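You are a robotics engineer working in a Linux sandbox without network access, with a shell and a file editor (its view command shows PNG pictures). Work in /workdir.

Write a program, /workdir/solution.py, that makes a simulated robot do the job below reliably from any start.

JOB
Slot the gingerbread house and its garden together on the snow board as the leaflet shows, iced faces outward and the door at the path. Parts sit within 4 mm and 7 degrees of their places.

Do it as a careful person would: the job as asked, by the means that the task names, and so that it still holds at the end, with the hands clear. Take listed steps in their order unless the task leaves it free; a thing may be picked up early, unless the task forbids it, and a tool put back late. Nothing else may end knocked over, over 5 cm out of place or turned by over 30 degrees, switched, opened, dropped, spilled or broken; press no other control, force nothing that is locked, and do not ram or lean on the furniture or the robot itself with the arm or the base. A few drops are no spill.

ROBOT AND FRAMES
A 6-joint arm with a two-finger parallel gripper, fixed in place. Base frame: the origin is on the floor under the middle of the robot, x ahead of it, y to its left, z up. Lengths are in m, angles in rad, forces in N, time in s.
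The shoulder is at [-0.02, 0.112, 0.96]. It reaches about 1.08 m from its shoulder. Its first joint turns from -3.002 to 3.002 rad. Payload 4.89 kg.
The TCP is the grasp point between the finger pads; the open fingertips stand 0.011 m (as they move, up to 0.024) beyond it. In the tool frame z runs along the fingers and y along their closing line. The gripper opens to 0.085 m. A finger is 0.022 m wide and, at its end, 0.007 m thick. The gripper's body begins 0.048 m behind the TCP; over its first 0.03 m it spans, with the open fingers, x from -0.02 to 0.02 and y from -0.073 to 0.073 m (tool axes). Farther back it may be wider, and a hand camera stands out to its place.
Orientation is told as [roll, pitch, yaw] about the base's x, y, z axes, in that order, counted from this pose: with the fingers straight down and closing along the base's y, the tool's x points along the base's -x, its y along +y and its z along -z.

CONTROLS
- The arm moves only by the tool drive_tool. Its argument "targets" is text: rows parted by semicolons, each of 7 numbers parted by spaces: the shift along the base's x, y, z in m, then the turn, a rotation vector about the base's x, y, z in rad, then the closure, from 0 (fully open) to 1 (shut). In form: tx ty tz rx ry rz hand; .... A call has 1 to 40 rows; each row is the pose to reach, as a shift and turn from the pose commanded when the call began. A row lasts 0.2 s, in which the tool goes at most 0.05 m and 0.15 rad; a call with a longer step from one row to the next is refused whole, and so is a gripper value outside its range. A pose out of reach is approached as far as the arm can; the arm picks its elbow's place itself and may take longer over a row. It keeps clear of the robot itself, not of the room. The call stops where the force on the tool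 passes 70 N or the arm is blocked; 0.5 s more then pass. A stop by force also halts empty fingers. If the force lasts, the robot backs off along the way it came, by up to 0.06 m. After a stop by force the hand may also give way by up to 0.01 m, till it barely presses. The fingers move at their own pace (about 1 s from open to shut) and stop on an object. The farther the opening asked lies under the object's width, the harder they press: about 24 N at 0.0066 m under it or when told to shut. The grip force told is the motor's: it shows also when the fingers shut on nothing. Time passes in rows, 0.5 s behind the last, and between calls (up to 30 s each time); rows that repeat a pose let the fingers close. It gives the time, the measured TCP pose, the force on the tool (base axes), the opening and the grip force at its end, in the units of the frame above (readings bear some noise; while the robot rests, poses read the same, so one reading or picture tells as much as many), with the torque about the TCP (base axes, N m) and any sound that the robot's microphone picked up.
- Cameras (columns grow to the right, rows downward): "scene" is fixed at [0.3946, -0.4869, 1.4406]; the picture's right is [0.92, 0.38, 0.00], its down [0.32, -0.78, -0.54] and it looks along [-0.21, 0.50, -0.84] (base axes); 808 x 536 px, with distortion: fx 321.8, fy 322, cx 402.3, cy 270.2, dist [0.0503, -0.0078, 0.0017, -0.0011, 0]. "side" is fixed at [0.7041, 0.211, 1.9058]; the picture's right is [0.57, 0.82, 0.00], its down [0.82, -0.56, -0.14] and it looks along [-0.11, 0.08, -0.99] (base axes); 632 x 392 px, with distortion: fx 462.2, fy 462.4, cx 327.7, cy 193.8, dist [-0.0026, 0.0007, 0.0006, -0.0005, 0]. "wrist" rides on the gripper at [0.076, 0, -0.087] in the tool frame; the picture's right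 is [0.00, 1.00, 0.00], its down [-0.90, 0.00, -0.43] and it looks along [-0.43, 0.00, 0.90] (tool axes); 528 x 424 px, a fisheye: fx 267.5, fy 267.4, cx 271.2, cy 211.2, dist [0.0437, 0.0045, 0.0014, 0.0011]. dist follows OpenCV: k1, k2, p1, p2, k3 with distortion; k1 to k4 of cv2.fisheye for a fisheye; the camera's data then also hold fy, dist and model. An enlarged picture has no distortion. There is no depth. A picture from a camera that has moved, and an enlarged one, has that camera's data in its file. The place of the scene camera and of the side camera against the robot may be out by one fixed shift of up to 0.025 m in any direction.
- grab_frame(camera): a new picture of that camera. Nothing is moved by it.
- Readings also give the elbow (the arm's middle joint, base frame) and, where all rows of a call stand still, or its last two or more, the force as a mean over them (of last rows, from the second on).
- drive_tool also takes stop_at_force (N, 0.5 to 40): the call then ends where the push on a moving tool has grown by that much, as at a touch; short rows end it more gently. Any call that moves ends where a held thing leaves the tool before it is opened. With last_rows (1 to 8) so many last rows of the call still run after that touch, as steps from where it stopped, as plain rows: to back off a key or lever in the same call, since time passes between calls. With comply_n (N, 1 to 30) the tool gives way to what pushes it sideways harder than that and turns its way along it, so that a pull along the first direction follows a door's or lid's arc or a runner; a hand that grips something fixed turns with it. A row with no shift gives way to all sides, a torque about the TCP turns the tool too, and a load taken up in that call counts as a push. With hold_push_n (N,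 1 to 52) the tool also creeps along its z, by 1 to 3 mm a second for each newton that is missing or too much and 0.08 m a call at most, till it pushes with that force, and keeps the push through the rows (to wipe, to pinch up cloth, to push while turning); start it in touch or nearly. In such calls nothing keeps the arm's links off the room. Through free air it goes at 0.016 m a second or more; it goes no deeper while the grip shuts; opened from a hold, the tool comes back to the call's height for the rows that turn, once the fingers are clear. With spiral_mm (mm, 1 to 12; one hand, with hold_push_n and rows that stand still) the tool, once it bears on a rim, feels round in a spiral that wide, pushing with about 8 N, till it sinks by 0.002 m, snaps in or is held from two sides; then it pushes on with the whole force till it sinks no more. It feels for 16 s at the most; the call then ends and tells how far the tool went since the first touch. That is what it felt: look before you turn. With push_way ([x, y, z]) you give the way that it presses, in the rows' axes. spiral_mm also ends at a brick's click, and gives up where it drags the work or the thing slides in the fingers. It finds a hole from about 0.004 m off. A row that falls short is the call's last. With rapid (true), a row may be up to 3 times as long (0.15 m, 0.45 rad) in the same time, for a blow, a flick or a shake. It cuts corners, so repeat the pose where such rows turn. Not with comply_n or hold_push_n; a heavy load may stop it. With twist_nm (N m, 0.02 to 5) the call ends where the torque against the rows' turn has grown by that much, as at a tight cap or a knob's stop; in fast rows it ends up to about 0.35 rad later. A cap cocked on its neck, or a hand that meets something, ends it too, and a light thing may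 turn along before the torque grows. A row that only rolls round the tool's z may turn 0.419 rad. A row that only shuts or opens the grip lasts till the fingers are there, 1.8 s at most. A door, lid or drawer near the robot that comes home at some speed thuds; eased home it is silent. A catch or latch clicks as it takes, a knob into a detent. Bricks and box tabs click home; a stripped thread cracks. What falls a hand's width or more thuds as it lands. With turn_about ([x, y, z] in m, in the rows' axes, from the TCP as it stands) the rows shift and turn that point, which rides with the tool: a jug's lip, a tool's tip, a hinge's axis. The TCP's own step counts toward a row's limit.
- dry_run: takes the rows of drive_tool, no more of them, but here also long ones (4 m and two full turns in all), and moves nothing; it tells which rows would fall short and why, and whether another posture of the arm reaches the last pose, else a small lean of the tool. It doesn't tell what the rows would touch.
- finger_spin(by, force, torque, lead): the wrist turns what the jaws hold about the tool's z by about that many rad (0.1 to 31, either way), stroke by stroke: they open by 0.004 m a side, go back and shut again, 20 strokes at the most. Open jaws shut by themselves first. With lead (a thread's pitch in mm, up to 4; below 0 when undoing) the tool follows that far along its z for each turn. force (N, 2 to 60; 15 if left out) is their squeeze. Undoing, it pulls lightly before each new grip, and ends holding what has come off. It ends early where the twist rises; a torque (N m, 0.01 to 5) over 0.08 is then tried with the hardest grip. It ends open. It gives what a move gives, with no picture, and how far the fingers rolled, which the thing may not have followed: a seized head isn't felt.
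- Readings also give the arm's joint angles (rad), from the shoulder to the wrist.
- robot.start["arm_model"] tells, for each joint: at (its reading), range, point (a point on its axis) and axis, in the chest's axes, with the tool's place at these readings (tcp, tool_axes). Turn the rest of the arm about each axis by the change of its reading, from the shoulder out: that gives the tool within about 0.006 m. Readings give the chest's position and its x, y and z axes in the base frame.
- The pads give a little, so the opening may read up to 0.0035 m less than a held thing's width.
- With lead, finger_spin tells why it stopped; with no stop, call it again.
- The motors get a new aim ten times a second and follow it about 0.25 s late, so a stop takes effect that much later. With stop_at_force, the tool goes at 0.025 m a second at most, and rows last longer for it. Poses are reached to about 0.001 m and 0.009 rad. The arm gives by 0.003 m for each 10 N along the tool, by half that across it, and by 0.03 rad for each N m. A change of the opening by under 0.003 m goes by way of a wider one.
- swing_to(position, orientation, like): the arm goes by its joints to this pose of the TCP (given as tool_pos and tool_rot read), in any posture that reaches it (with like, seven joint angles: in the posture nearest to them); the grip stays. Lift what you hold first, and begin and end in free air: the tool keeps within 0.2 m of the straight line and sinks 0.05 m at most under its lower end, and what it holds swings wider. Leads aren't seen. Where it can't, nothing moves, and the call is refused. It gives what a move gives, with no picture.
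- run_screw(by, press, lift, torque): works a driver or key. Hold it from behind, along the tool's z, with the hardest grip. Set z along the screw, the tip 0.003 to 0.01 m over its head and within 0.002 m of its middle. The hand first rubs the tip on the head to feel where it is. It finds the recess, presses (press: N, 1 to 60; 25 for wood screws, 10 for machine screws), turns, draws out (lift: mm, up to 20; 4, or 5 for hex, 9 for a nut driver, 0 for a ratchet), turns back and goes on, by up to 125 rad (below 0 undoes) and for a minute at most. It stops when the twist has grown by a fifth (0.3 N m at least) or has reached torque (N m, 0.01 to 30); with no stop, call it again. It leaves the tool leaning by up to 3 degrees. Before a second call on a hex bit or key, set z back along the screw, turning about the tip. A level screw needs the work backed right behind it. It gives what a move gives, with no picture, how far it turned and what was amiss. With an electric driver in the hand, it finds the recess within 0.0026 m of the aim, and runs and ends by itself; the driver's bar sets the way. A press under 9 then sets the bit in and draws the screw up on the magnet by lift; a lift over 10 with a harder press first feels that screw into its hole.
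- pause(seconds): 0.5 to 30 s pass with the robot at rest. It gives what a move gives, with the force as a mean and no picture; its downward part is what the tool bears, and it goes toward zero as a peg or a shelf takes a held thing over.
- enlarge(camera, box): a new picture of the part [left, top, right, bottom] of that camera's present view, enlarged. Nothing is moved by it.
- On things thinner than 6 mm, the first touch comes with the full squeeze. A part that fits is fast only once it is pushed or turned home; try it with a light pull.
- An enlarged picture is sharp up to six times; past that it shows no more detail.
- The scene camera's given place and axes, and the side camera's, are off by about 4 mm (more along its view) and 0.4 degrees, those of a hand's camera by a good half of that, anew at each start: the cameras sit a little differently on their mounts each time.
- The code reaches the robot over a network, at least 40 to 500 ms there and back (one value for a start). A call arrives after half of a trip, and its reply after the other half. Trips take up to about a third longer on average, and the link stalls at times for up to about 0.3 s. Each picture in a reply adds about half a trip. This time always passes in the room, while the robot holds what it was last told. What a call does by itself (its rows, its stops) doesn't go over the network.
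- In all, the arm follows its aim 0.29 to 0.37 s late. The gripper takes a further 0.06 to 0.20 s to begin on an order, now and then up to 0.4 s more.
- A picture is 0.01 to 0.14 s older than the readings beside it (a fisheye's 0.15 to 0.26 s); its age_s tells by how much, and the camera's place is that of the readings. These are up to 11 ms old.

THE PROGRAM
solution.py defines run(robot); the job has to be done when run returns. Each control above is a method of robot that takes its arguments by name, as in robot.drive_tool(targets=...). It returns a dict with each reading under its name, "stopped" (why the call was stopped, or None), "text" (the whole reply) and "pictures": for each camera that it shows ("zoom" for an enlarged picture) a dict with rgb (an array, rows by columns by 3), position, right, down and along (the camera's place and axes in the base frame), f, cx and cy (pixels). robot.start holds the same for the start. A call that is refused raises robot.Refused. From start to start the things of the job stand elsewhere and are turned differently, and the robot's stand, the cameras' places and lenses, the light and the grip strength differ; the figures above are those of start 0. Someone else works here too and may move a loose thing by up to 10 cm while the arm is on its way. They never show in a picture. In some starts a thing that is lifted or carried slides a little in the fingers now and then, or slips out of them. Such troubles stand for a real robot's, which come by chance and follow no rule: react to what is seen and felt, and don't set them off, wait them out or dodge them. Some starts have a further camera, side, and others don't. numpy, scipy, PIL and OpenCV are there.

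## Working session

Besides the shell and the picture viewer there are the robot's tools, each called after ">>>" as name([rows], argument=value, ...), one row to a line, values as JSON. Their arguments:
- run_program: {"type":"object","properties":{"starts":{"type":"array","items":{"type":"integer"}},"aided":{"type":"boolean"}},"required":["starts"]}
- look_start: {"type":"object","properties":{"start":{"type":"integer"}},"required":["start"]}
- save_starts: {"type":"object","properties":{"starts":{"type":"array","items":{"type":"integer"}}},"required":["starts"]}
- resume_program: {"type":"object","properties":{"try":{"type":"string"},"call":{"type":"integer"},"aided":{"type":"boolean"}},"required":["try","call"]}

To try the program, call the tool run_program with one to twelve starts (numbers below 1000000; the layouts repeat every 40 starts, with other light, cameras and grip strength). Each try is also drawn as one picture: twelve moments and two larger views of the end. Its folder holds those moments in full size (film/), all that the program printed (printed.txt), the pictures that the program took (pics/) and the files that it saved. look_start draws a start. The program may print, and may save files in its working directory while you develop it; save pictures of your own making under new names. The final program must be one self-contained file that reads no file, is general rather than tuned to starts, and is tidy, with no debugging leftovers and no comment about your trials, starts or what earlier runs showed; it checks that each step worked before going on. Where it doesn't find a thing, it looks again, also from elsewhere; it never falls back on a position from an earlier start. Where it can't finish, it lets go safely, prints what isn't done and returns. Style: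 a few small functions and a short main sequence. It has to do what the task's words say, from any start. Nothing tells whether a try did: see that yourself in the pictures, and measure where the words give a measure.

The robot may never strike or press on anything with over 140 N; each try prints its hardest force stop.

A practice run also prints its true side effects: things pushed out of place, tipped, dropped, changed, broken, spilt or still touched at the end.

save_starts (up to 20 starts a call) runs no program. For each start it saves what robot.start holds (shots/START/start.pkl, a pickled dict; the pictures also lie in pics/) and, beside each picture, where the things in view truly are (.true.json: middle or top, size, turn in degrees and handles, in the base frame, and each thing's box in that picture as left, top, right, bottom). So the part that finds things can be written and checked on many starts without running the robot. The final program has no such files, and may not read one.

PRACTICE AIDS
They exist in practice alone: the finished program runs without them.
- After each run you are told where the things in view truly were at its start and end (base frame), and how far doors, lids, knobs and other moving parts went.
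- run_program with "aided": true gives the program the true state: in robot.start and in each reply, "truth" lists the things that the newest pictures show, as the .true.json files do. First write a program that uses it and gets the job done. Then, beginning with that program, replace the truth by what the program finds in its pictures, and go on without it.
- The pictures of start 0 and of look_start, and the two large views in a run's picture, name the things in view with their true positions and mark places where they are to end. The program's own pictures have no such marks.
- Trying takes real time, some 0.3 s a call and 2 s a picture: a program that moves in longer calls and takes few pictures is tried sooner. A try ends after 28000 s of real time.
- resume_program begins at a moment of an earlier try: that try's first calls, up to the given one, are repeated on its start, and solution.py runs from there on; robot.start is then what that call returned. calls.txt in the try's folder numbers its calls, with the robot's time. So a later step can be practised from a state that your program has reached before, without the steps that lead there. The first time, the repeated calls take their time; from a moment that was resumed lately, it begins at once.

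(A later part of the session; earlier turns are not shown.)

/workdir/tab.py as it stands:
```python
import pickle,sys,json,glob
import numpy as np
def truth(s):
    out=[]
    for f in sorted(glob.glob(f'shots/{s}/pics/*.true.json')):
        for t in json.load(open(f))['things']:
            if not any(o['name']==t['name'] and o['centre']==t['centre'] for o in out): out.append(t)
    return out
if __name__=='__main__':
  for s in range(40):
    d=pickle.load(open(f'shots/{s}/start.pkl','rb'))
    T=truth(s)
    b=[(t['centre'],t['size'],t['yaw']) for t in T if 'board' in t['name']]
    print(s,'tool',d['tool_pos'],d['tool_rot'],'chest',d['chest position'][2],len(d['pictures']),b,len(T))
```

View /workdir/tmp_m.png

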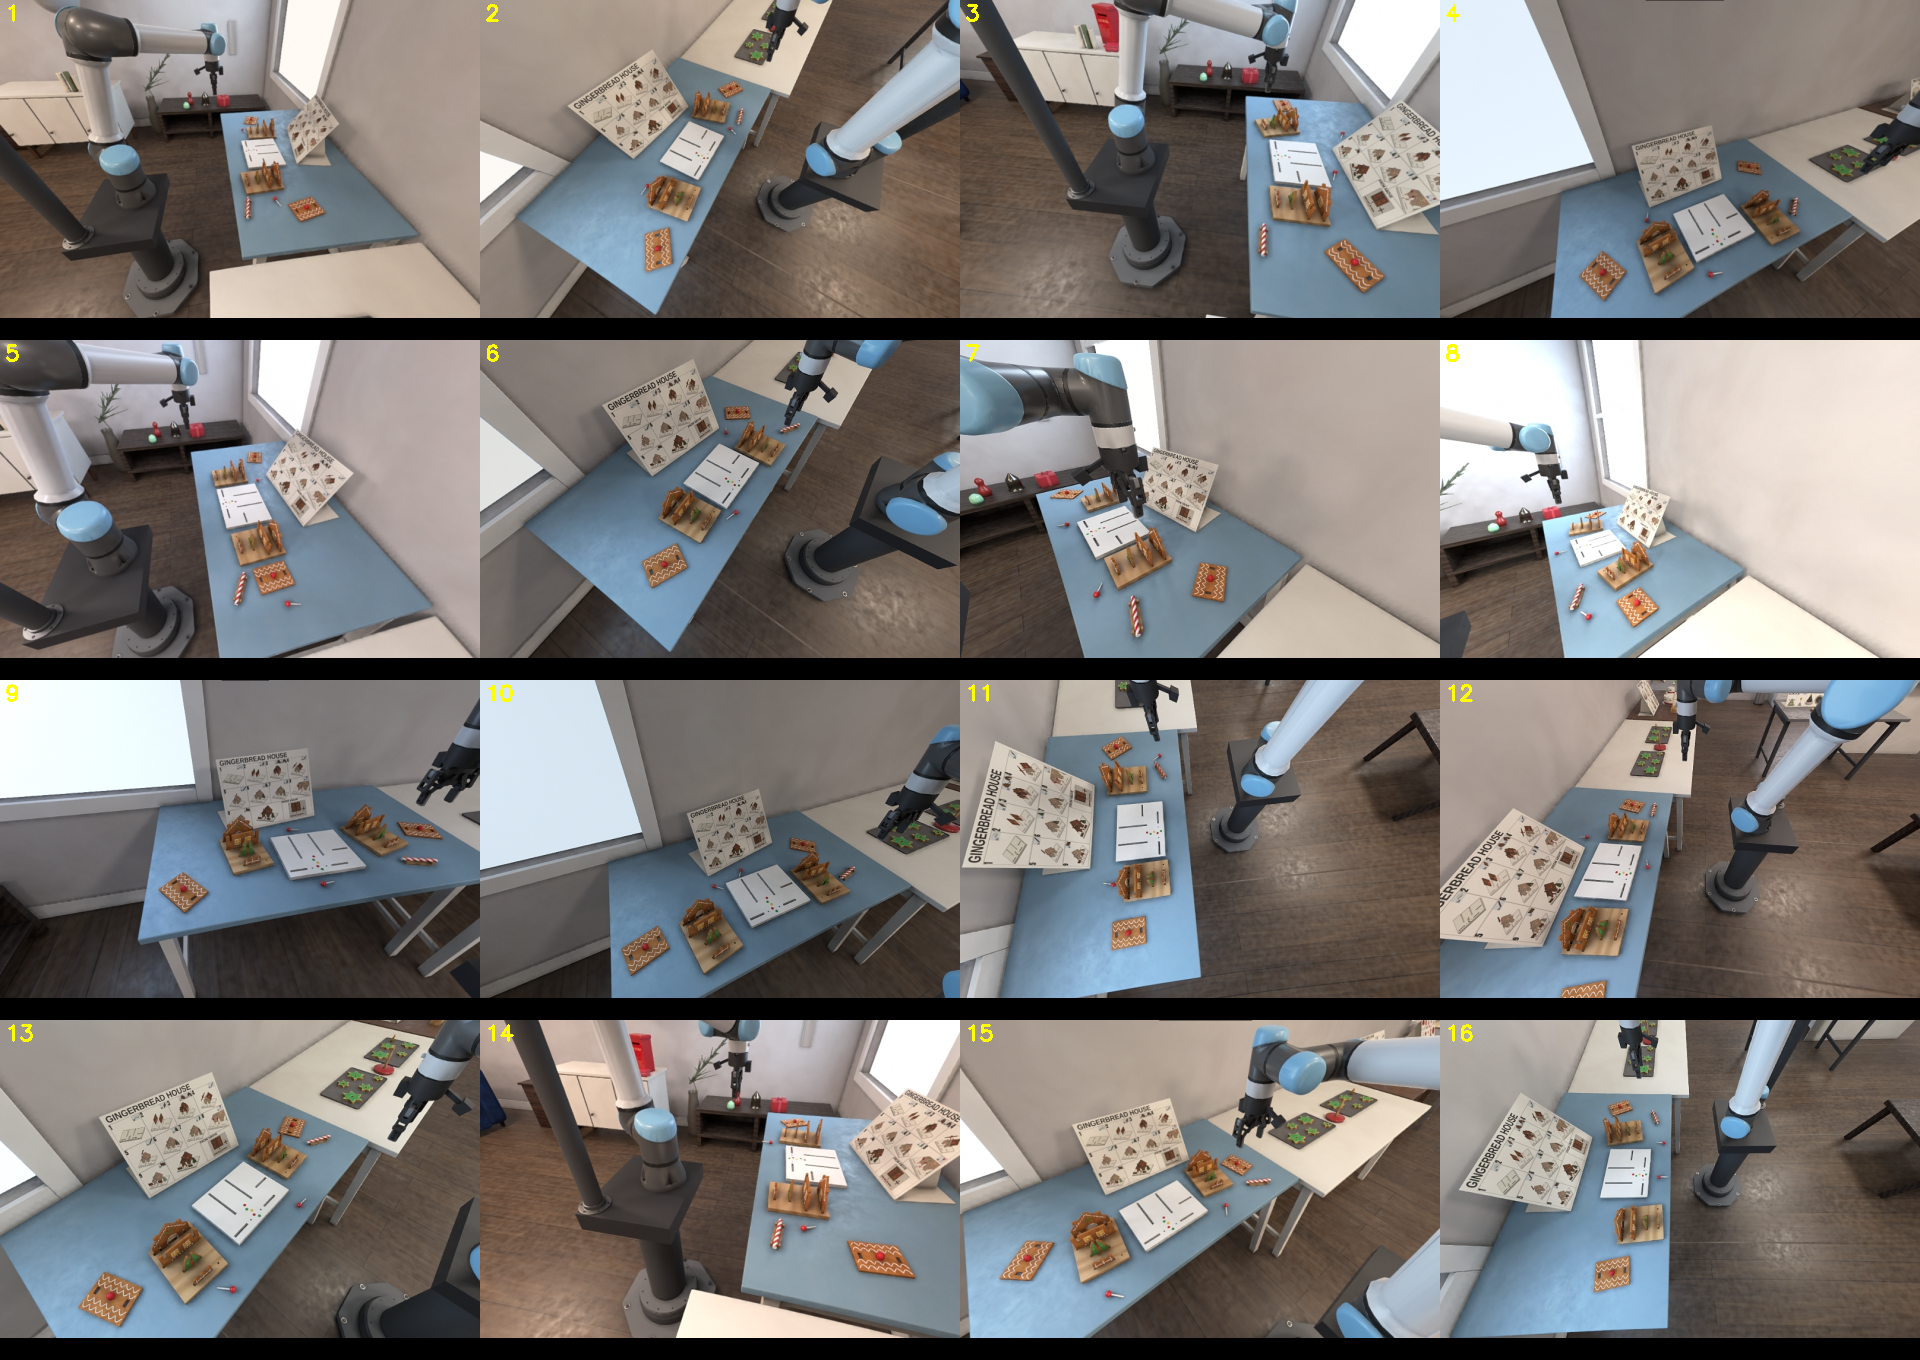

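```bash
cd /workdir; cat > solution.py <<'E'
def run(robot):
    robot.enlarge(camera='scene', box=[180,125,400,300])
    for b in ([190,150,300,223],[275,135,385,208],[200,195,310,268],[285,180,395,253],[210,230,320,303],[285,215,395,288]):
        robot.enlarge(camera='scene', box=b)
    robot.enlarge(camera='scene', box=[160,315,300,450])
E
```

```text
(no output)
```

>>> run_program(starts=[15])

```text
start 15: the program ran to its end; ended at 1 s after 8 calls; force stops 0; side effects: none; picture: runs/004_start15/film.png
truly, at the start (base frame, m): gingerbread side wall middle [0.774, 0.499, 0.782], turned -96.0 degrees; gingerbread door gable middle [0.823, 0.493, 0.801], turned -96.0 degrees; gingerbread roof panel middle [0.851, 0.695, 0.752], turned 47.0 degrees; gingerbread fence middle [0.674, 0.51, 0.767], turned -96.0 degrees; forked fir half middle [0.724, 0.505, 0.783], turned -96.0 degrees; red lollipop middle [0.57, 0.523, 0.746], turned 134.0 degrees; gingerbread side wall middle [0.807, -0.016, 0.782], turned -99.0 degrees; gingerbread window gable middle [0.857, -0.024, 0.801], turned -99.0 degrees; gingerbread roof panel middle [0.767, -0.184, 0.752], turned 101.0 degrees; gingerbread fence middle [0.708, -0.001, 0.767], turned -99.0 degrees; pointed fir half middle [0.758, -0.009, 0.785], turned -99.0 degrees; red lollipop middle [0.596, 0.046, 0.746], turned 52.0 degrees; peppermint stick middle [0.619, -0.171, 0.754], turned -30.0 degrees; wooden rest middle [0.619, -0.171, 0.747], turned -30.0 degrees; biscuit rack middle [0.782, -0.012, 0.748], turned -99.0 degrees; grooved snow board middle [0.74, 0.25, 0.748], turned -90.0 degrees
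truly, at the end (base frame, m): gingerbread side wall middle [0.774, 0.499, 0.782], turned -96.0 degrees; gingerbread door gable middle [0.823, 0.493, 0.801], turned -96.0 degrees; gingerbread roof panel middle [0.851, 0.695, 0.752], turned 47.0 degrees; gingerbread fence middle [0.674, 0.51, 0.767], turned -96.0 degrees; forked fir half middle [0.724, 0.505, 0.783], turned -96.0 degrees; red lollipop middle [0.57, 0.523, 0.746], turned 134.0 degrees; gingerbread side wall middle [0.807, -0.016, 0.782], turned -99.0 degrees; gingerbread window gable middle [0.857, -0.024, 0.801], turned -99.0 degrees; gingerbread roof panel middle [0.767, -0.184, 0.752], turned 101.0 degrees; gingerbread fence middle [0.708, -0.001, 0.767], turned -99.0 degrees; pointed fir half middle [0.758, -0.009, 0.785], turned -99.0 degrees; red lollipop middle [0.596, 0.046, 0.746], turned 52.0 degrees; peppermint stick middle [0.619, -0.171, 0.754], turned -30.0 degrees; wooden rest middle [0.619, -0.171, 0.747], turned -30.0 degrees; biscuit rack middle [0.782, -0.012, 0.748], turned -99.0 degrees; grooved snow board middle [0.74, 0.25, 0.748], turned -90.0 degrees
```

View /workdir/runs/004_start15/pics/001_zoom.png

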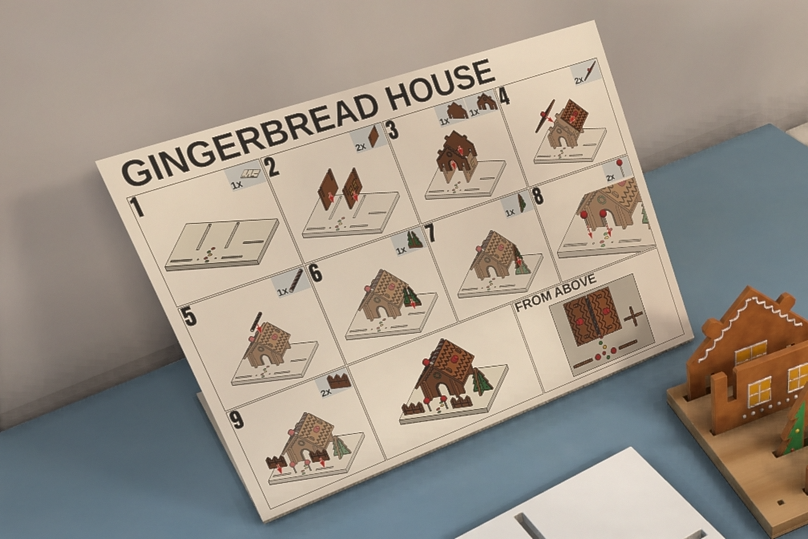

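```bash
cd /workdir; cat > grid.py <<'E'
import sys,cv2,numpy as np
# usage: grid.py out ncols scale files...
out=sys.argv[1]; n=int(sys.argv[2]); sc=float(sys.argv[3]); fs=sys.argv[4:]
ims=[cv2.imread(f) for f in fs]
ims=[cv2.resize(i,None,fx=sc,fy=sc,interpolation=cv2.INTER_AREA if sc<1 else cv2.INTER_CUBIC) for i in ims]
H=max(i.shape[0] for i in ims);W=max(i.shape[1] for i in ims)
cs=[]
for f,i in zip(fs,ims):
    c=np.zeros((H,W,3),np.uint8);c[:i.shape[0],:i.shape[1]]=i
    cv2.putText(c,f.split('/')[-1][:-4],(4,14),0,0.45,(0,255,255),1);cs.append(c)
while len(cs)%n: cs.append(cs[0]*0)
cv2.imwrite(out,np.vstack([np.hstack(cs[i:i+n]) for i in range(0,len(cs),n)]))
E
python3 grid.py tmp_m.png 2 1 runs/004_start15/pics/00[2-7]_zoom.png
```

```text
(no output)
```

View /workdir/tmp_m.png

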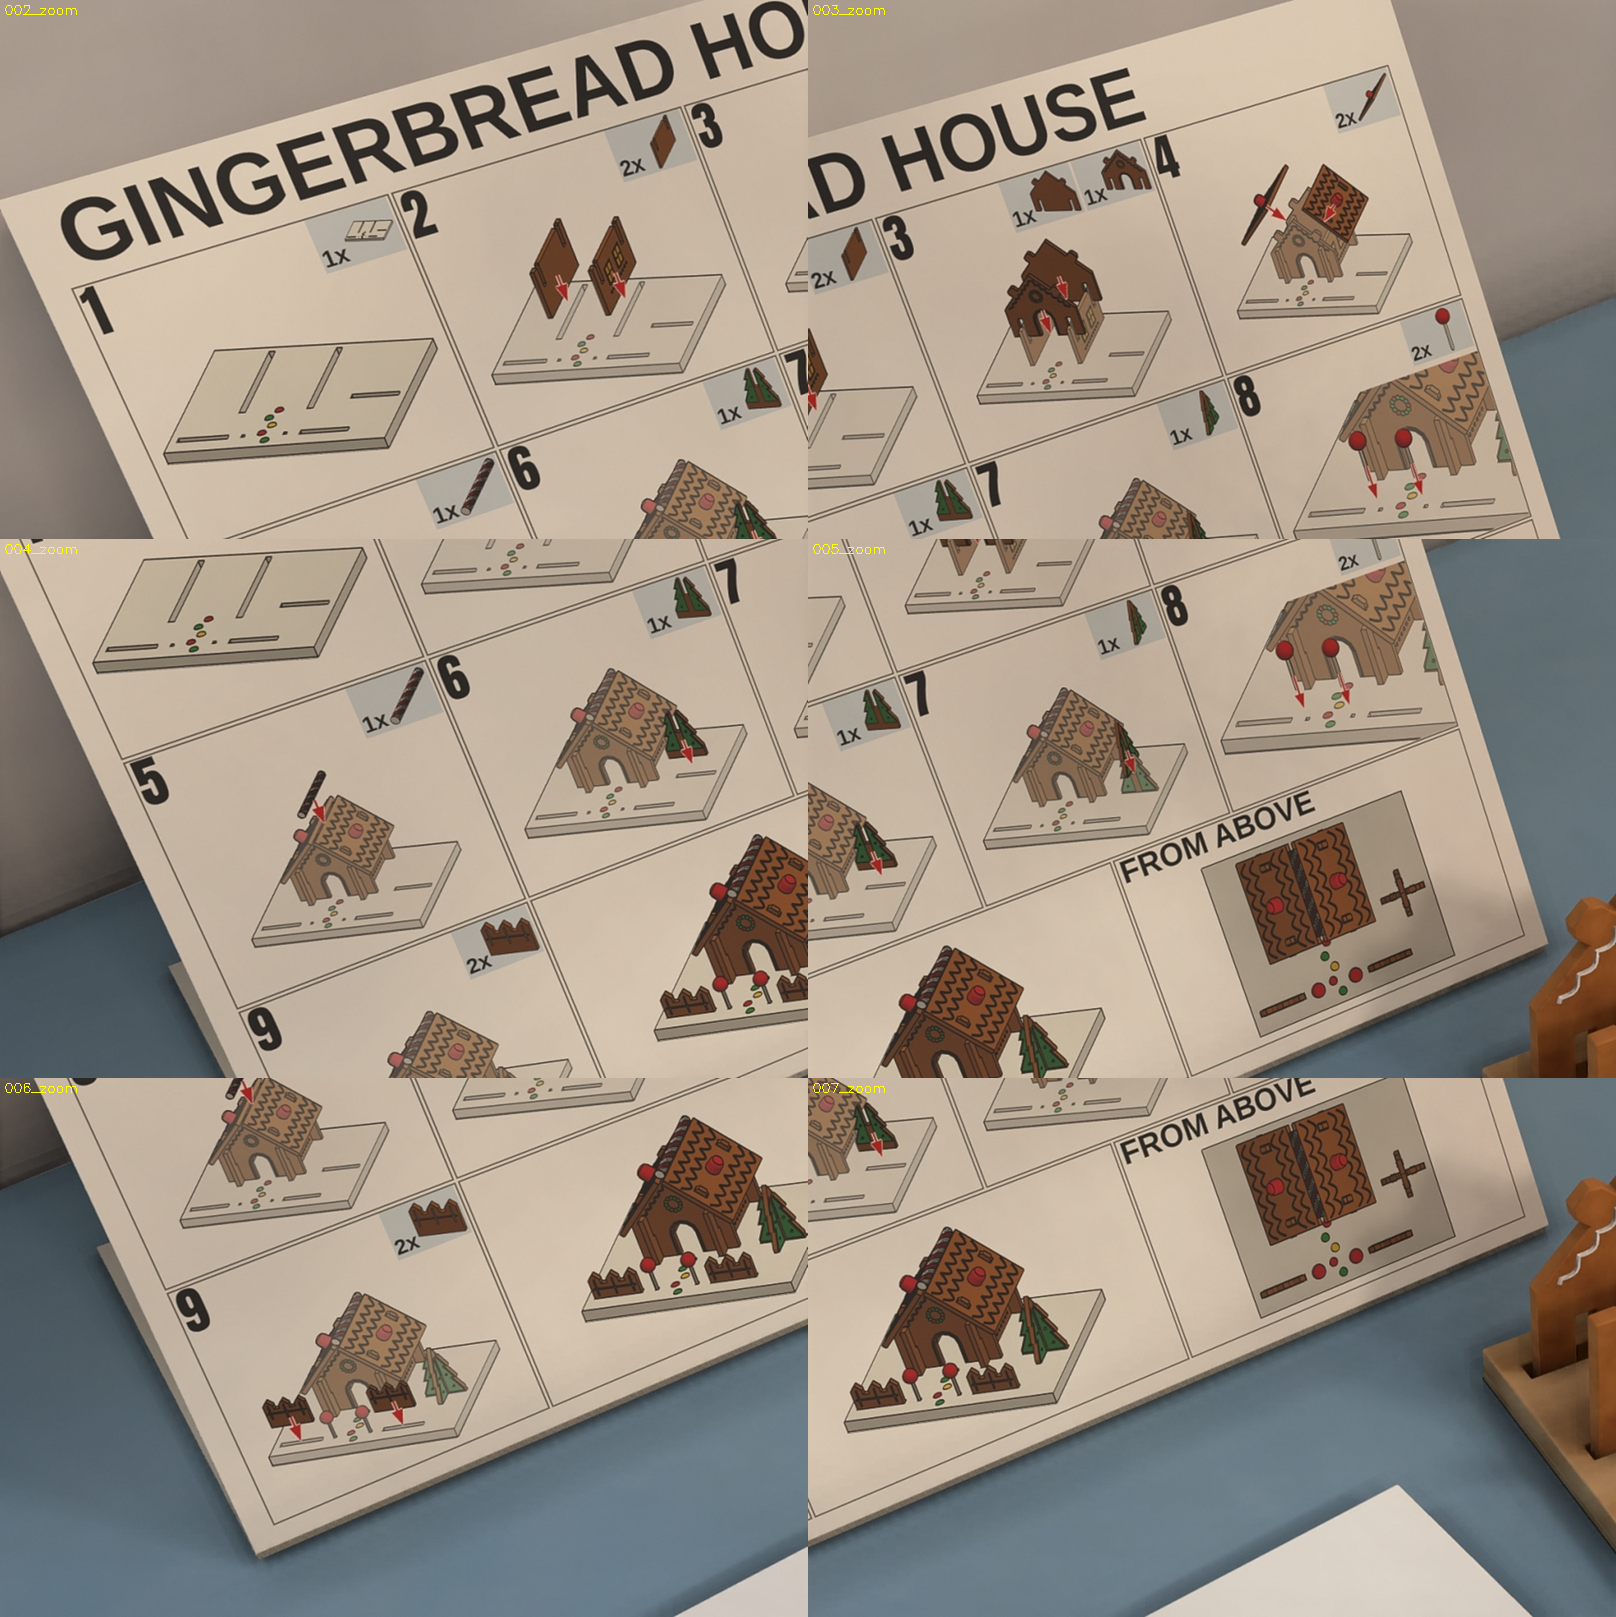

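```bash
cd /workdir; python3 - <<'E'
from tab import truth
import numpy as np
for s in range(40):
    T=truth(s)
    f=lambda n:' '.join('(%.2f,%.2f,%d)'%(t['centre'][0],t['centre'][1],t['yaw']) for t in T if n in t['name'])
    print(s,'B',f('board'),'W',f('side wall'),'D',f('door'),'R',f('roof'),'L',f('lolli'),'S',f('pepper'))
print(set((t['name'],tuple(t['size']),t['centre'][2]) for s in range(40) for t in truth(s)))
E
cat > lib0.py <<'E'
import numpy as np, pickle
from scipy.spatial.transform import Rotation as Rot
R0=np.diag([-1.,1,-1])
def ori(roll=0,pitch=0,yaw=0): return Rot.from_euler('xyz',[roll,pitch,yaw]).as_matrix()@R0
class Arm:
    def __init__(s,robot):
        s.r=robot; s.last=robot.start; s.grip=0.; s.log=[]
    def pose(s): return np.array(s.last['tool_pos']), ori(*s.last['tool_rot'])
    def go(s,p,R=None,grip=None,step=0.04,astep=0.12,hold=1,**kw):
        p0,Rc=s.pose()
        if R is None: R=Rc
        if grip is not None: s.grip=grip
        d=np.array(p)-p0; w=Rot.from_matrix(R@Rc.T).as_rotvec()
        n=int(max(1,np.ceil(np.linalg.norm(d)/step),np.ceil(np.linalg.norm(w)/astep)))
        rows=[list(d*k/n)+list(w*k/n)+[s.grip] for k in list(range(1,n+1))+[n]*hold]
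        s.last=s.r.drive_tool(targets='; '.join(' '.join('%.5f'%v for v in r) for r in rows),**kw)
        p1,R1=s.pose()
        print('go',np.round(p,4),'err mm',np.round((p1-p)*1e3,2),'rot',np.round(Rot.from_matrix(R1@R.T).as_rotvec(),4),'F',s.last['ft_force'],'w',s.last['grip_width'],s.last['stopped'],list(s.last.get('pictures',{})))
        return s.last
    def snap(s,box=None,cam='wrist',tag=''):
        o=s.r.grab_frame(camera=cam) if box is None else s.r.enlarge(camera=cam,box=box)
        pic=list(o['pictures'].values())[0]
        s.log.append(dict(tag=tag,pic=dict(pic),pos=s.last['tool_pos'],rot=s.last['tool_rot'],w=s.last['grip_width'],truth=o.get('truth')))
        return pic
    def save(s): pickle.dump(s.log,open('log.pkl','wb'))
E
cat lib0.py > solution.py; cat >> solution.py <<'E'
def run(robot):
    a=Arm(robot)
    o=a.go([0.60,0.3,1.0],ori()); print(o['text']); print(o.keys())
    a.snap()
    a.go([0.66,0.3,0.93],ori(0,0.44,0))
    a.snap(); a.snap([100,40,440,380])
    a.go([0.66,0.3,0.90],ori(0,0,0))
    a.snap(); a.snap([100,0,440,300])
    a.go([0.66,0.3,0.93],ori(0,0,np.pi/2))
    a.snap(); a.snap([100,0,440,300])
    a.go([0.66,0.3,0.93],ori(0,0,0),grip=0.7)
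    a.snap(); a.snap([180,180,360,360])
    a.go([0.66,0.3,0.93],ori(0,0,-np.pi/2),grip=0)
    a.snap(); a.snap([100,0,440,300])
    a.snap(cam='scene')
    a.save()
E
```

```text
0 B (0.64,0.30,-90) W (0.69,0.54,-90) (0.68,0.07,-86) D (0.74,0.54,-90) R (0.59,0.76,35) (0.68,-0.17,33) L (0.50,0.52,148) (0.65,-0.03,-152) S (0.56,-0.13,-13)
1 B  W (0.76,0.53,-94) (0.66,0.06,-86) D (0.81,0.53,-94) R (0.71,0.73,-20) (0.79,-0.13,-77) L (0.63,0.58,33) (0.67,-0.08,-156) S (0.53,-0.10,-12)
2 B  W (0.66,0.45,-82) (0.75,-0.06,-77) D (0.71,0.46,-82) R (0.58,0.64,41) (0.70,-0.28,-31) L (0.78,0.48,-5) (0.56,0.01,70) S (0.56,-0.10,13)
3 B (0.74,0.15,-90) W (0.70,0.42,-72) (0.73,-0.09,-90) D (0.75,0.44,-72) R (0.75,0.65,-172) (0.83,-0.28,-145) L (1.00,0.38,156) (0.88,0.09,160) S (0.57,-0.25,-6)
4 B  W (0.73,0.59,-85) (0.69,0.11,-92) D (0.78,0.59,-85) R (0.74,0.80,123) (0.96,-0.05,141) L (0.89,0.60,-113) (0.57,0.44,167) S (0.66,-0.04,32)
5 B  W (0.60,0.44,-90) (0.62,-0.04,-88) D (0.65,0.44,-90) R (0.79,0.62,160) (0.60,-0.19,-87) L (0.74,0.38,-59) (0.64,-0.29,-103) S (0.48,-0.20,-29)
6 B (0.69,0.20,-90) W (0.71,0.44,-87) (0.65,-0.03,-91) D (0.76,0.44,-87) R (0.65,0.63,-27) (0.84,-0.19,127) L (0.55,0.35,-20) (0.82,-0.04,-145) S (0.56,-0.22,-31)
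7 B (0.59,0.15,-90) W (0.67,0.43,-91) (0.62,-0.09,-93) D (0.72,0.43,-91) R (0.51,0.63,-135) (0.74,-0.32,-51) L (0.43,0.32,55) (0.45,-0.12,-34) S (0.50,-0.27,-16)
8 B (0.59,0.35,-90) W (0.62,0.62,-103) (0.66,0.07,-79) D (0.67,0.61,-103) R (0.70,0.82,-53) (0.60,-0.13,-175) L (0.43,0.40,-87) (0.45,-0.07,19) S (0.44,0.03,-25)
9 B (0.59,0.25,-90) W (0.67,0.51,-82) (0.66,-0.02,-75) D (0.72,0.52,-82) R (0.51,0.73,128) (0.64,-0.24,158) L (0.74,0.27,177) (0.45,0.27,-170) S (0.48,-0.08,-15)
10 B  W (0.60,0.54,-82) (0.62,0.01,-91) D (0.65,0.55,-82) R (0.62,0.74,-167) (0.82,-0.11,-43) L (0.75,0.42,142) (0.78,0.30,51) S (0.58,-0.14,13)
11 B (0.64,0.20,-90) W (0.64,0.43,-88) (0.73,-0.08,-89) D (0.69,0.43,-88) R (0.69,0.62,92) (0.76,-0.29,-56) L (0.78,0.43,-105) (0.55,-0.21,-60) S (0.53,-0.12,26)
12 B  W (0.73,0.55,-87) (0.75,0.06,-90) D (0.78,0.55,-87) R (0.68,0.74,-78) (0.76,-0.14,76) L (0.58,0.26,-161) (0.95,0.13,-91) S (0.62,-0.11,1)
13 B  W (0.74,0.52,-95) (0.79,0.00,-88) D (0.79,0.51,-95) R (0.80,0.72,110) (0.83,-0.21,-162) L (0.58,0.50,-57) (0.57,0.12,178) S (0.69,-0.20,-27)
14 B (0.59,0.30,-90) W (0.58,0.55,-95) (0.54,0.06,-90) D (0.63,0.54,-95) R (0.53,0.75,118) (0.72,-0.14,95) L (0.40,0.47,67) (0.55,-0.07,-60) S (0.46,-0.12,-8)
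15 B (0.74,0.25,-90) W (0.77,0.50,-96) (0.81,-0.02,-99) D (0.82,0.49,-96) R (0.85,0.69,47) (0.77,-0.18,101) L (0.57,0.52,134) (0.60,0.05,52) S (0.62,-0.17,-30)
16 B  W (0.57,0.51,-85) (0.71,-0.00,-79) D (0.62,0.51,-85) R (0.64,0.69,99) (0.74,-0.21,117) L (0.46,0.28,95) (0.48,0.06,-103) S (0.52,-0.13,20)
17 B  W (0.75,0.43,-87) (0.73,-0.08,-91) D (0.80,0.43,-87) R (0.81,0.61,-104) (0.78,-0.30,149) L (0.72,0.34,70) (0.88,0.07,70) S (0.59,-0.26,15)
18 B  W (0.74,0.49,-85) (0.76,0.01,-93) D (0.79,0.50,-85) R (0.73,0.69,74) (0.74,-0.25,94) L (0.90,0.49,-152) (0.99,-0.02,-159) S (0.57,-0.04,6)
19 B (0.64,0.20,-90) W (0.65,0.44,-90) (0.67,-0.04,-89) D (0.70,0.44,-90) R (0.70,0.66,164) (0.71,-0.28,-113) L (0.49,0.53,-116) (0.48,0.02,164) S (0.54,-0.19,-7)
20 B (0.79,0.20,-90) W (0.75,0.46,-94) (0.79,-0.04,-93) D (0.80,0.46,-94) R (0.80,0.65,-79) (0.89,-0.28,18) L (0.87,0.49,14) (0.66,-0.18,125) S (0.75,-0.25,-7)
21 B (0.69,0.30,-90) W (0.70,0.54,-90) (0.76,0.04,-99) D (0.75,0.54,-90) R (0.87,0.61,-130) (0.77,-0.13,-106) L (0.52,0.29,-106) (0.59,0.06,174) S (0.55,-0.08,-7)
22 B  W (0.78,0.49,-90) (0.80,0.01,-90) D (0.83,0.49,-90) R (0.80,0.69,95) (0.85,-0.23,155) L (0.90,0.45,-96) (0.95,-0.05,-4) S (0.73,-0.15,-18)
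23 B (0.69,0.15,-90) W (0.70,0.39,-90) (0.78,-0.10,-90) D (0.75,0.39,-90) R (0.85,0.59,-47) (0.81,-0.27,44) L (0.53,0.21,175) (0.68,-0.37,-109) S (0.57,-0.27,-2)
24 B  W (0.79,0.57,-96) (0.72,0.07,-87) D (0.84,0.57,-96) R (0.75,0.80,28) (0.76,-0.15,-139) L (0.62,0.53,-133) (0.56,0.32,169) S (0.63,-0.10,11)
25 B  W (0.73,0.44,-95) (0.87,-0.05,-93) D (0.78,0.44,-95) R (0.74,0.63,42) (0.98,-0.19,94) L (0.69,-0.01,134) (0.63,0.20,-4) S (0.66,-0.15,-32)
26 B (0.59,0.25,-90) W (0.53,0.53,-97) (0.66,-0.03,-93) D (0.58,0.52,-97) R (0.57,0.72,109) (0.65,-0.24,-142) L (0.70,0.44,-49) (0.47,-0.24,16) S (0.54,-0.18,-4)
27 B  W (0.74,0.50,-86) (0.72,0.01,-93) D (0.79,0.51,-86) R (0.84,0.72,123) (0.82,-0.21,133) L (0.71,0.71,0) (0.53,0.13,42) S (0.62,-0.19,21)
28 B (0.69,0.30,-90) W (0.66,0.54,-90) (0.69,0.07,-88) D (0.71,0.54,-90) R (0.71,0.78,-152) (0.80,-0.13,33) L (0.66,0.68,59) (0.54,0.39,161) S (0.65,-0.09,23)
29 B  W (0.86,0.44,-74) (0.85,-0.12,-98) D (0.91,0.45,-74) R (0.90,0.63,154) (0.90,-0.30,0) L (0.62,0.09,-84) (0.63,-0.14,53) S (0.64,-0.24,-14)
30 B (0.74,0.15,-90) W (0.78,0.42,-99) (0.70,-0.08,-89) D (0.83,0.41,-99) R (0.65,0.64,-45) (0.82,-0.29,-95) L (0.59,0.12,174) (0.83,-0.11,-99) S (0.63,-0.28,-30)
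31 B  W (0.74,0.44,-90) (0.80,-0.04,-90) D (0.80,0.44,-90) R (0.86,0.65,7) (0.91,-0.20,-94) L (0.70,0.57,108) (0.95,0.05,101) S (0.62,-0.20,18)
32 B (0.69,0.25,-90) W (0.74,0.53,-94) (0.65,0.01,-87) D (0.79,0.52,-94) R (0.61,0.74,73) (0.79,-0.23,18) L (0.56,0.57,124) (0.82,0.04,176) S (0.56,-0.18,-13)
33 B  W (0.69,0.43,-76) (0.81,-0.12,-99) D (0.74,0.45,-76) R (0.87,0.52,-15) (0.81,-0.32,101) L (0.57,0.25,-67) (0.89,0.20,-71) S (0.64,-0.22,6)
34 B  W (0.81,0.43,-90) (0.82,-0.04,-93) D (0.86,0.43,-90) R (0.85,0.61,-1) (0.82,-0.24,-163) L (0.72,0.52,-71) (0.64,-0.03,10) S (0.67,-0.24,29)
35 B  W (0.75,0.50,-84) (0.80,-0.01,-87) D (0.80,0.51,-84) R (0.83,0.70,18) (0.76,-0.20,171) L (0.57,0.41,153) (0.58,0.14,-161) S (0.59,-0.02,-5)
36 B (0.59,0.15,-90) W (0.60,0.39,-88) (0.60,-0.08,-89) D (0.65,0.39,-88) R (0.71,0.59,-125) (0.65,-0.29,78) L (0.42,0.10,108) (0.79,-0.06,-159) S (0.44,-0.26,-17)
37 B  W (0.74,0.50,-106) (0.85,0.00,-88) D (0.79,0.48,-106) R (0.94,0.56,148) (0.82,-0.21,5) L (0.81,0.71,76) (0.63,0.30,-66) S (0.66,-0.18,23)
38 B (0.64,0.35,-90) W (0.67,0.60,-83) (0.65,0.11,-90) D (0.72,0.61,-83) R (0.59,0.80,-172) (0.74,-0.06,97) L (0.48,0.39,-82) (0.83,0.17,-28) S (0.48,-0.07,4)
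39 B (0.64,0.25,-90) W (0.70,0.54,-76) (0.69,-0.01,-92) D (0.75,0.55,-76) R (0.73,0.74,43) (0.73,-0.23,119) L (0.51,0.45,-41) (0.47,0.12,90) S (0.48,-0.11,6)
{('biscuit rack', (0.15, 0.19, 0.016), 0.748), ('gingerbread window gable', (0.124, 0.007, 0.112), 0.801), ('red lollipop', (0.018, 0.018, 0.055), 0.746), ('pointed fir half', (0.06, 0.007, 0.08), 0.785), ('grooved snow board', (0.274, 0.215, 0.016), 0.748), ('wooden rest', (0.028, 0.088, 0.014), 0.747), ('peppermint stick', (0.012, 0.012, 0.11), 0.754), ('red lollipop', (0.018, 0.018, 0.055), 0.755), ('gingerbread side wall', (0.128, 0.007, 0.074), 0.782), ('gingerbread fence', (0.06, 0.007, 0.045), 0.767), ('forked fir half', (0.06, 0.007, 0.077), 0.783), ('gingerbread roof panel', (0.096, 0.128, 0.024), 0.752), ('red lollipop', (0.018, 0.018, 0.055), 0.753), ('leaflet', (0.42, 0.193, 0.265), 0.873), ('gingerbread door gable', (0.124, 0.007, 0.112), 0.801)}
```

>>> run_program(starts=[0], aided=true)

```text
start 0: the program ran to its end; ended at 23 s after 18 calls; force stops 0; side effects: none; picture: runs/005_start0/film.png
truly, at the start (base frame, m): gingerbread side wall middle [0.69, 0.536, 0.782], turned -90.0 degrees; gingerbread door gable middle [0.74, 0.537, 0.801], turned -90.0 degrees; gingerbread roof panel middle [0.587, 0.762, 0.752], turned 35.0 degrees; gingerbread fence middle [0.59, 0.536, 0.767], turned -90.0 degrees; forked fir half middle [0.64, 0.536, 0.783], turned -90.0 degrees; red lollipop middle [0.504, 0.516, 0.746], turned 148.0 degrees; gingerbread side wall middle [0.679, 0.067, 0.782], turned -86.0 degrees; gingerbread window gable middle [0.729, 0.07, 0.801], turned -86.0 degrees; gingerbread roof panel middle [0.678, -0.165, 0.752], turned 33.0 degrees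; gingerbread fence middle [0.58, 0.06, 0.767], turned -86.0 degrees; pointed fir half middle [0.63, 0.063, 0.785], turned -86.0 degrees; red lollipop middle [0.652, -0.027, 0.746], turned -152.0 degrees; peppermint stick middle [0.559, -0.127, 0.754], turned -13.0 degrees; grooved snow board middle [0.64, 0.3, 0.748], turned -90.0 degrees; biscuit rack middle [0.665, 0.536, 0.748], turned -90.0 degrees
truly, at the end (base frame, m): gingerbread side wall middle [0.69, 0.536, 0.782], turned -90.0 degrees; gingerbread door gable middle [0.74, 0.537, 0.801], turned -90.0 degrees; gingerbread roof panel middle [0.587, 0.762, 0.752], turned 35.0 degrees; gingerbread fence middle [0.59, 0.536, 0.767], turned -90.0 degrees; forked fir half middle [0.64, 0.536, 0.783], turned -90.0 degrees; red lollipop middle [0.504, 0.516, 0.746], turned 148.0 degrees; gingerbread side wall middle [0.679, 0.067, 0.782], turned -86.0 degrees; gingerbread window gable middle [0.729, 0.07, 0.801], turned -86.0 degrees; gingerbread roof panel middle [0.678, -0.165, 0.752], turned 33.0 degrees; gingerbread fence middle [0.58, 0.06, 0.767], turned -86.0 degrees; pointed fir half middle [0.63, 0.063, 0.785], turned -86.0 degrees; red lollipop middle [0.652, -0.027, 0.746], turned -152.0 degrees; peppermint stick middle [0.559, -0.127, 0.754], turned -13.0 degrees; grooved snow board middle [0.64, 0.3, 0.748], turned -90.0 degrees; biscuit rack middle [0.654, 0.065, 0.748], turned -86.0 degrees; biscuit rack middle [0.665, 0.536, 0.748], turned -90.0 degrees
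go [0.6 0.3 1. ] err mm [ 0.5  3.  -1. ] rot [ 0.     0.002 -0.002] F [-0.5, -0.5, -0.2] w 0.085 None []
time_s: 2.6
tool_pos: [0.6005, 0.303, 0.999]
tool_rot: [0.0, 0.002, -0.002]
ft_force: [-0.5, -0.5, -0.2]
ft_torque: [0.01, 0.01, -0.01]
grip_width: 0.085
gripper_force: 0.0
joint angles: [0.293, 0.318, 0.0, 1.571, 1.887, 1.571, 0.293]
elbow: [0.1831, 0.0451, 1.3626]
joints allow a turn about the tool's z of: [2.618, -3.316]
chest position: [-0.0001, 0.0001, 0.96]
chest axes: [[1.0, -0.0001, 0.0], [0.0001, 1.0, 0.0], [0.0, 0.0, 1.0]]
dict_keys(['stopped', 'text', 'time_s', 'tool_pos', 'tool_rot', 'ft_force', 'ft_torque', 'grip_width', 'gripper_force', 'joint angles', 'elbow', "joints allow a turn about the tool's z of", 'chest position', 'chest axes', 'truth', 'pictures'])
go [0.66 0.3  0.93] err mm [-1.  -2.5  1.7] rot [-0.    -0.     0.002] F [-0.1, 0.1, 0.2] w 0.085 None []
go [0.66 0.3  0.9 ] err mm [-0.1 -1.3 -0.5] rot [-0.002 -0.001  0.002] F [0.3, 0.3, 0.1] w 0.085 None []
go [0.66 0.3  0.93] err mm [ 0.2  0.8 -0.1] rot [0.002  0.002  0.0002] F [-0.7, 0.5, 0.4] w 0.085 None []
go [0.66 0.3  0.93] err mm [ 0.5 -0.1 -0.2] rot [ 0.002 -0.002 -0.002] F [-1.0, 0.0, 0.2] w 0.0254 None []
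go [0.66 0.3  0.93] err mm [-0.7  0.   0. ] rot [ 0.002  -0.002  -0.0002] F [-0.4, -1.1, 0.1] w 0.0849 None []
```

```bash
cd /workdir; ls runs/005_start0 runs/005_start0/pics; cat runs/005_start0/calls.txt; python3 grid.py tmp_m.png 3 1 runs/005_start0/pics/0{0[1-9],1*}_{wrist,zoom}.png 2>&1 | tail -1; python3 grid.py tmp_m.png 3 1 $(ls runs/005_start0/pics/*.png | grep -E 'wrist|zoom' | tail -n +2)
```

```text
runs/005_start0:
calls.txt
film
film.png
log.pkl
pics
printed.txt
solution.py

runs/005_start0/pics:
000_scene.json
000_scene.png
000_side.json
000_side.png
000_wrist.json
000_wrist.png
002_wrist.json
002_wrist.png
004_wrist.json
004_wrist.png
006_zoom.json
006_zoom.png
008_wrist.json
008_wrist.png
009_zoom.json
009_zoom.png
012_wrist.json
012_wrist.png
013_zoom.json
013_zoom.png
015_wrist.json
015_wrist.png
016_zoom.json
016_zoom.png
019_wrist.json
019_wrist.png
020_zoom.json
020_zoom.png
021_scene.json
021_scene.png
1 2.6 s drive_tool
2 2.9 s grab_frame
3 5.0 s drive_tool
4 5.2 s grab_frame
5 5.6 s enlarge
6 7.7 s drive_tool
7 8.0 s grab_frame
8 8.4 s enlarge
9 12.5 s drive_tool
10 12.7 s grab_frame
11 13.1 s enlarge
12 17.2 s drive_tool
13 17.5 s grab_frame
14 17.9 s enlarge
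15 21.9 s drive_tool
16 22.2 s grab_frame
17 22.6 s enlarge
18 23.0 s grab_frame
```

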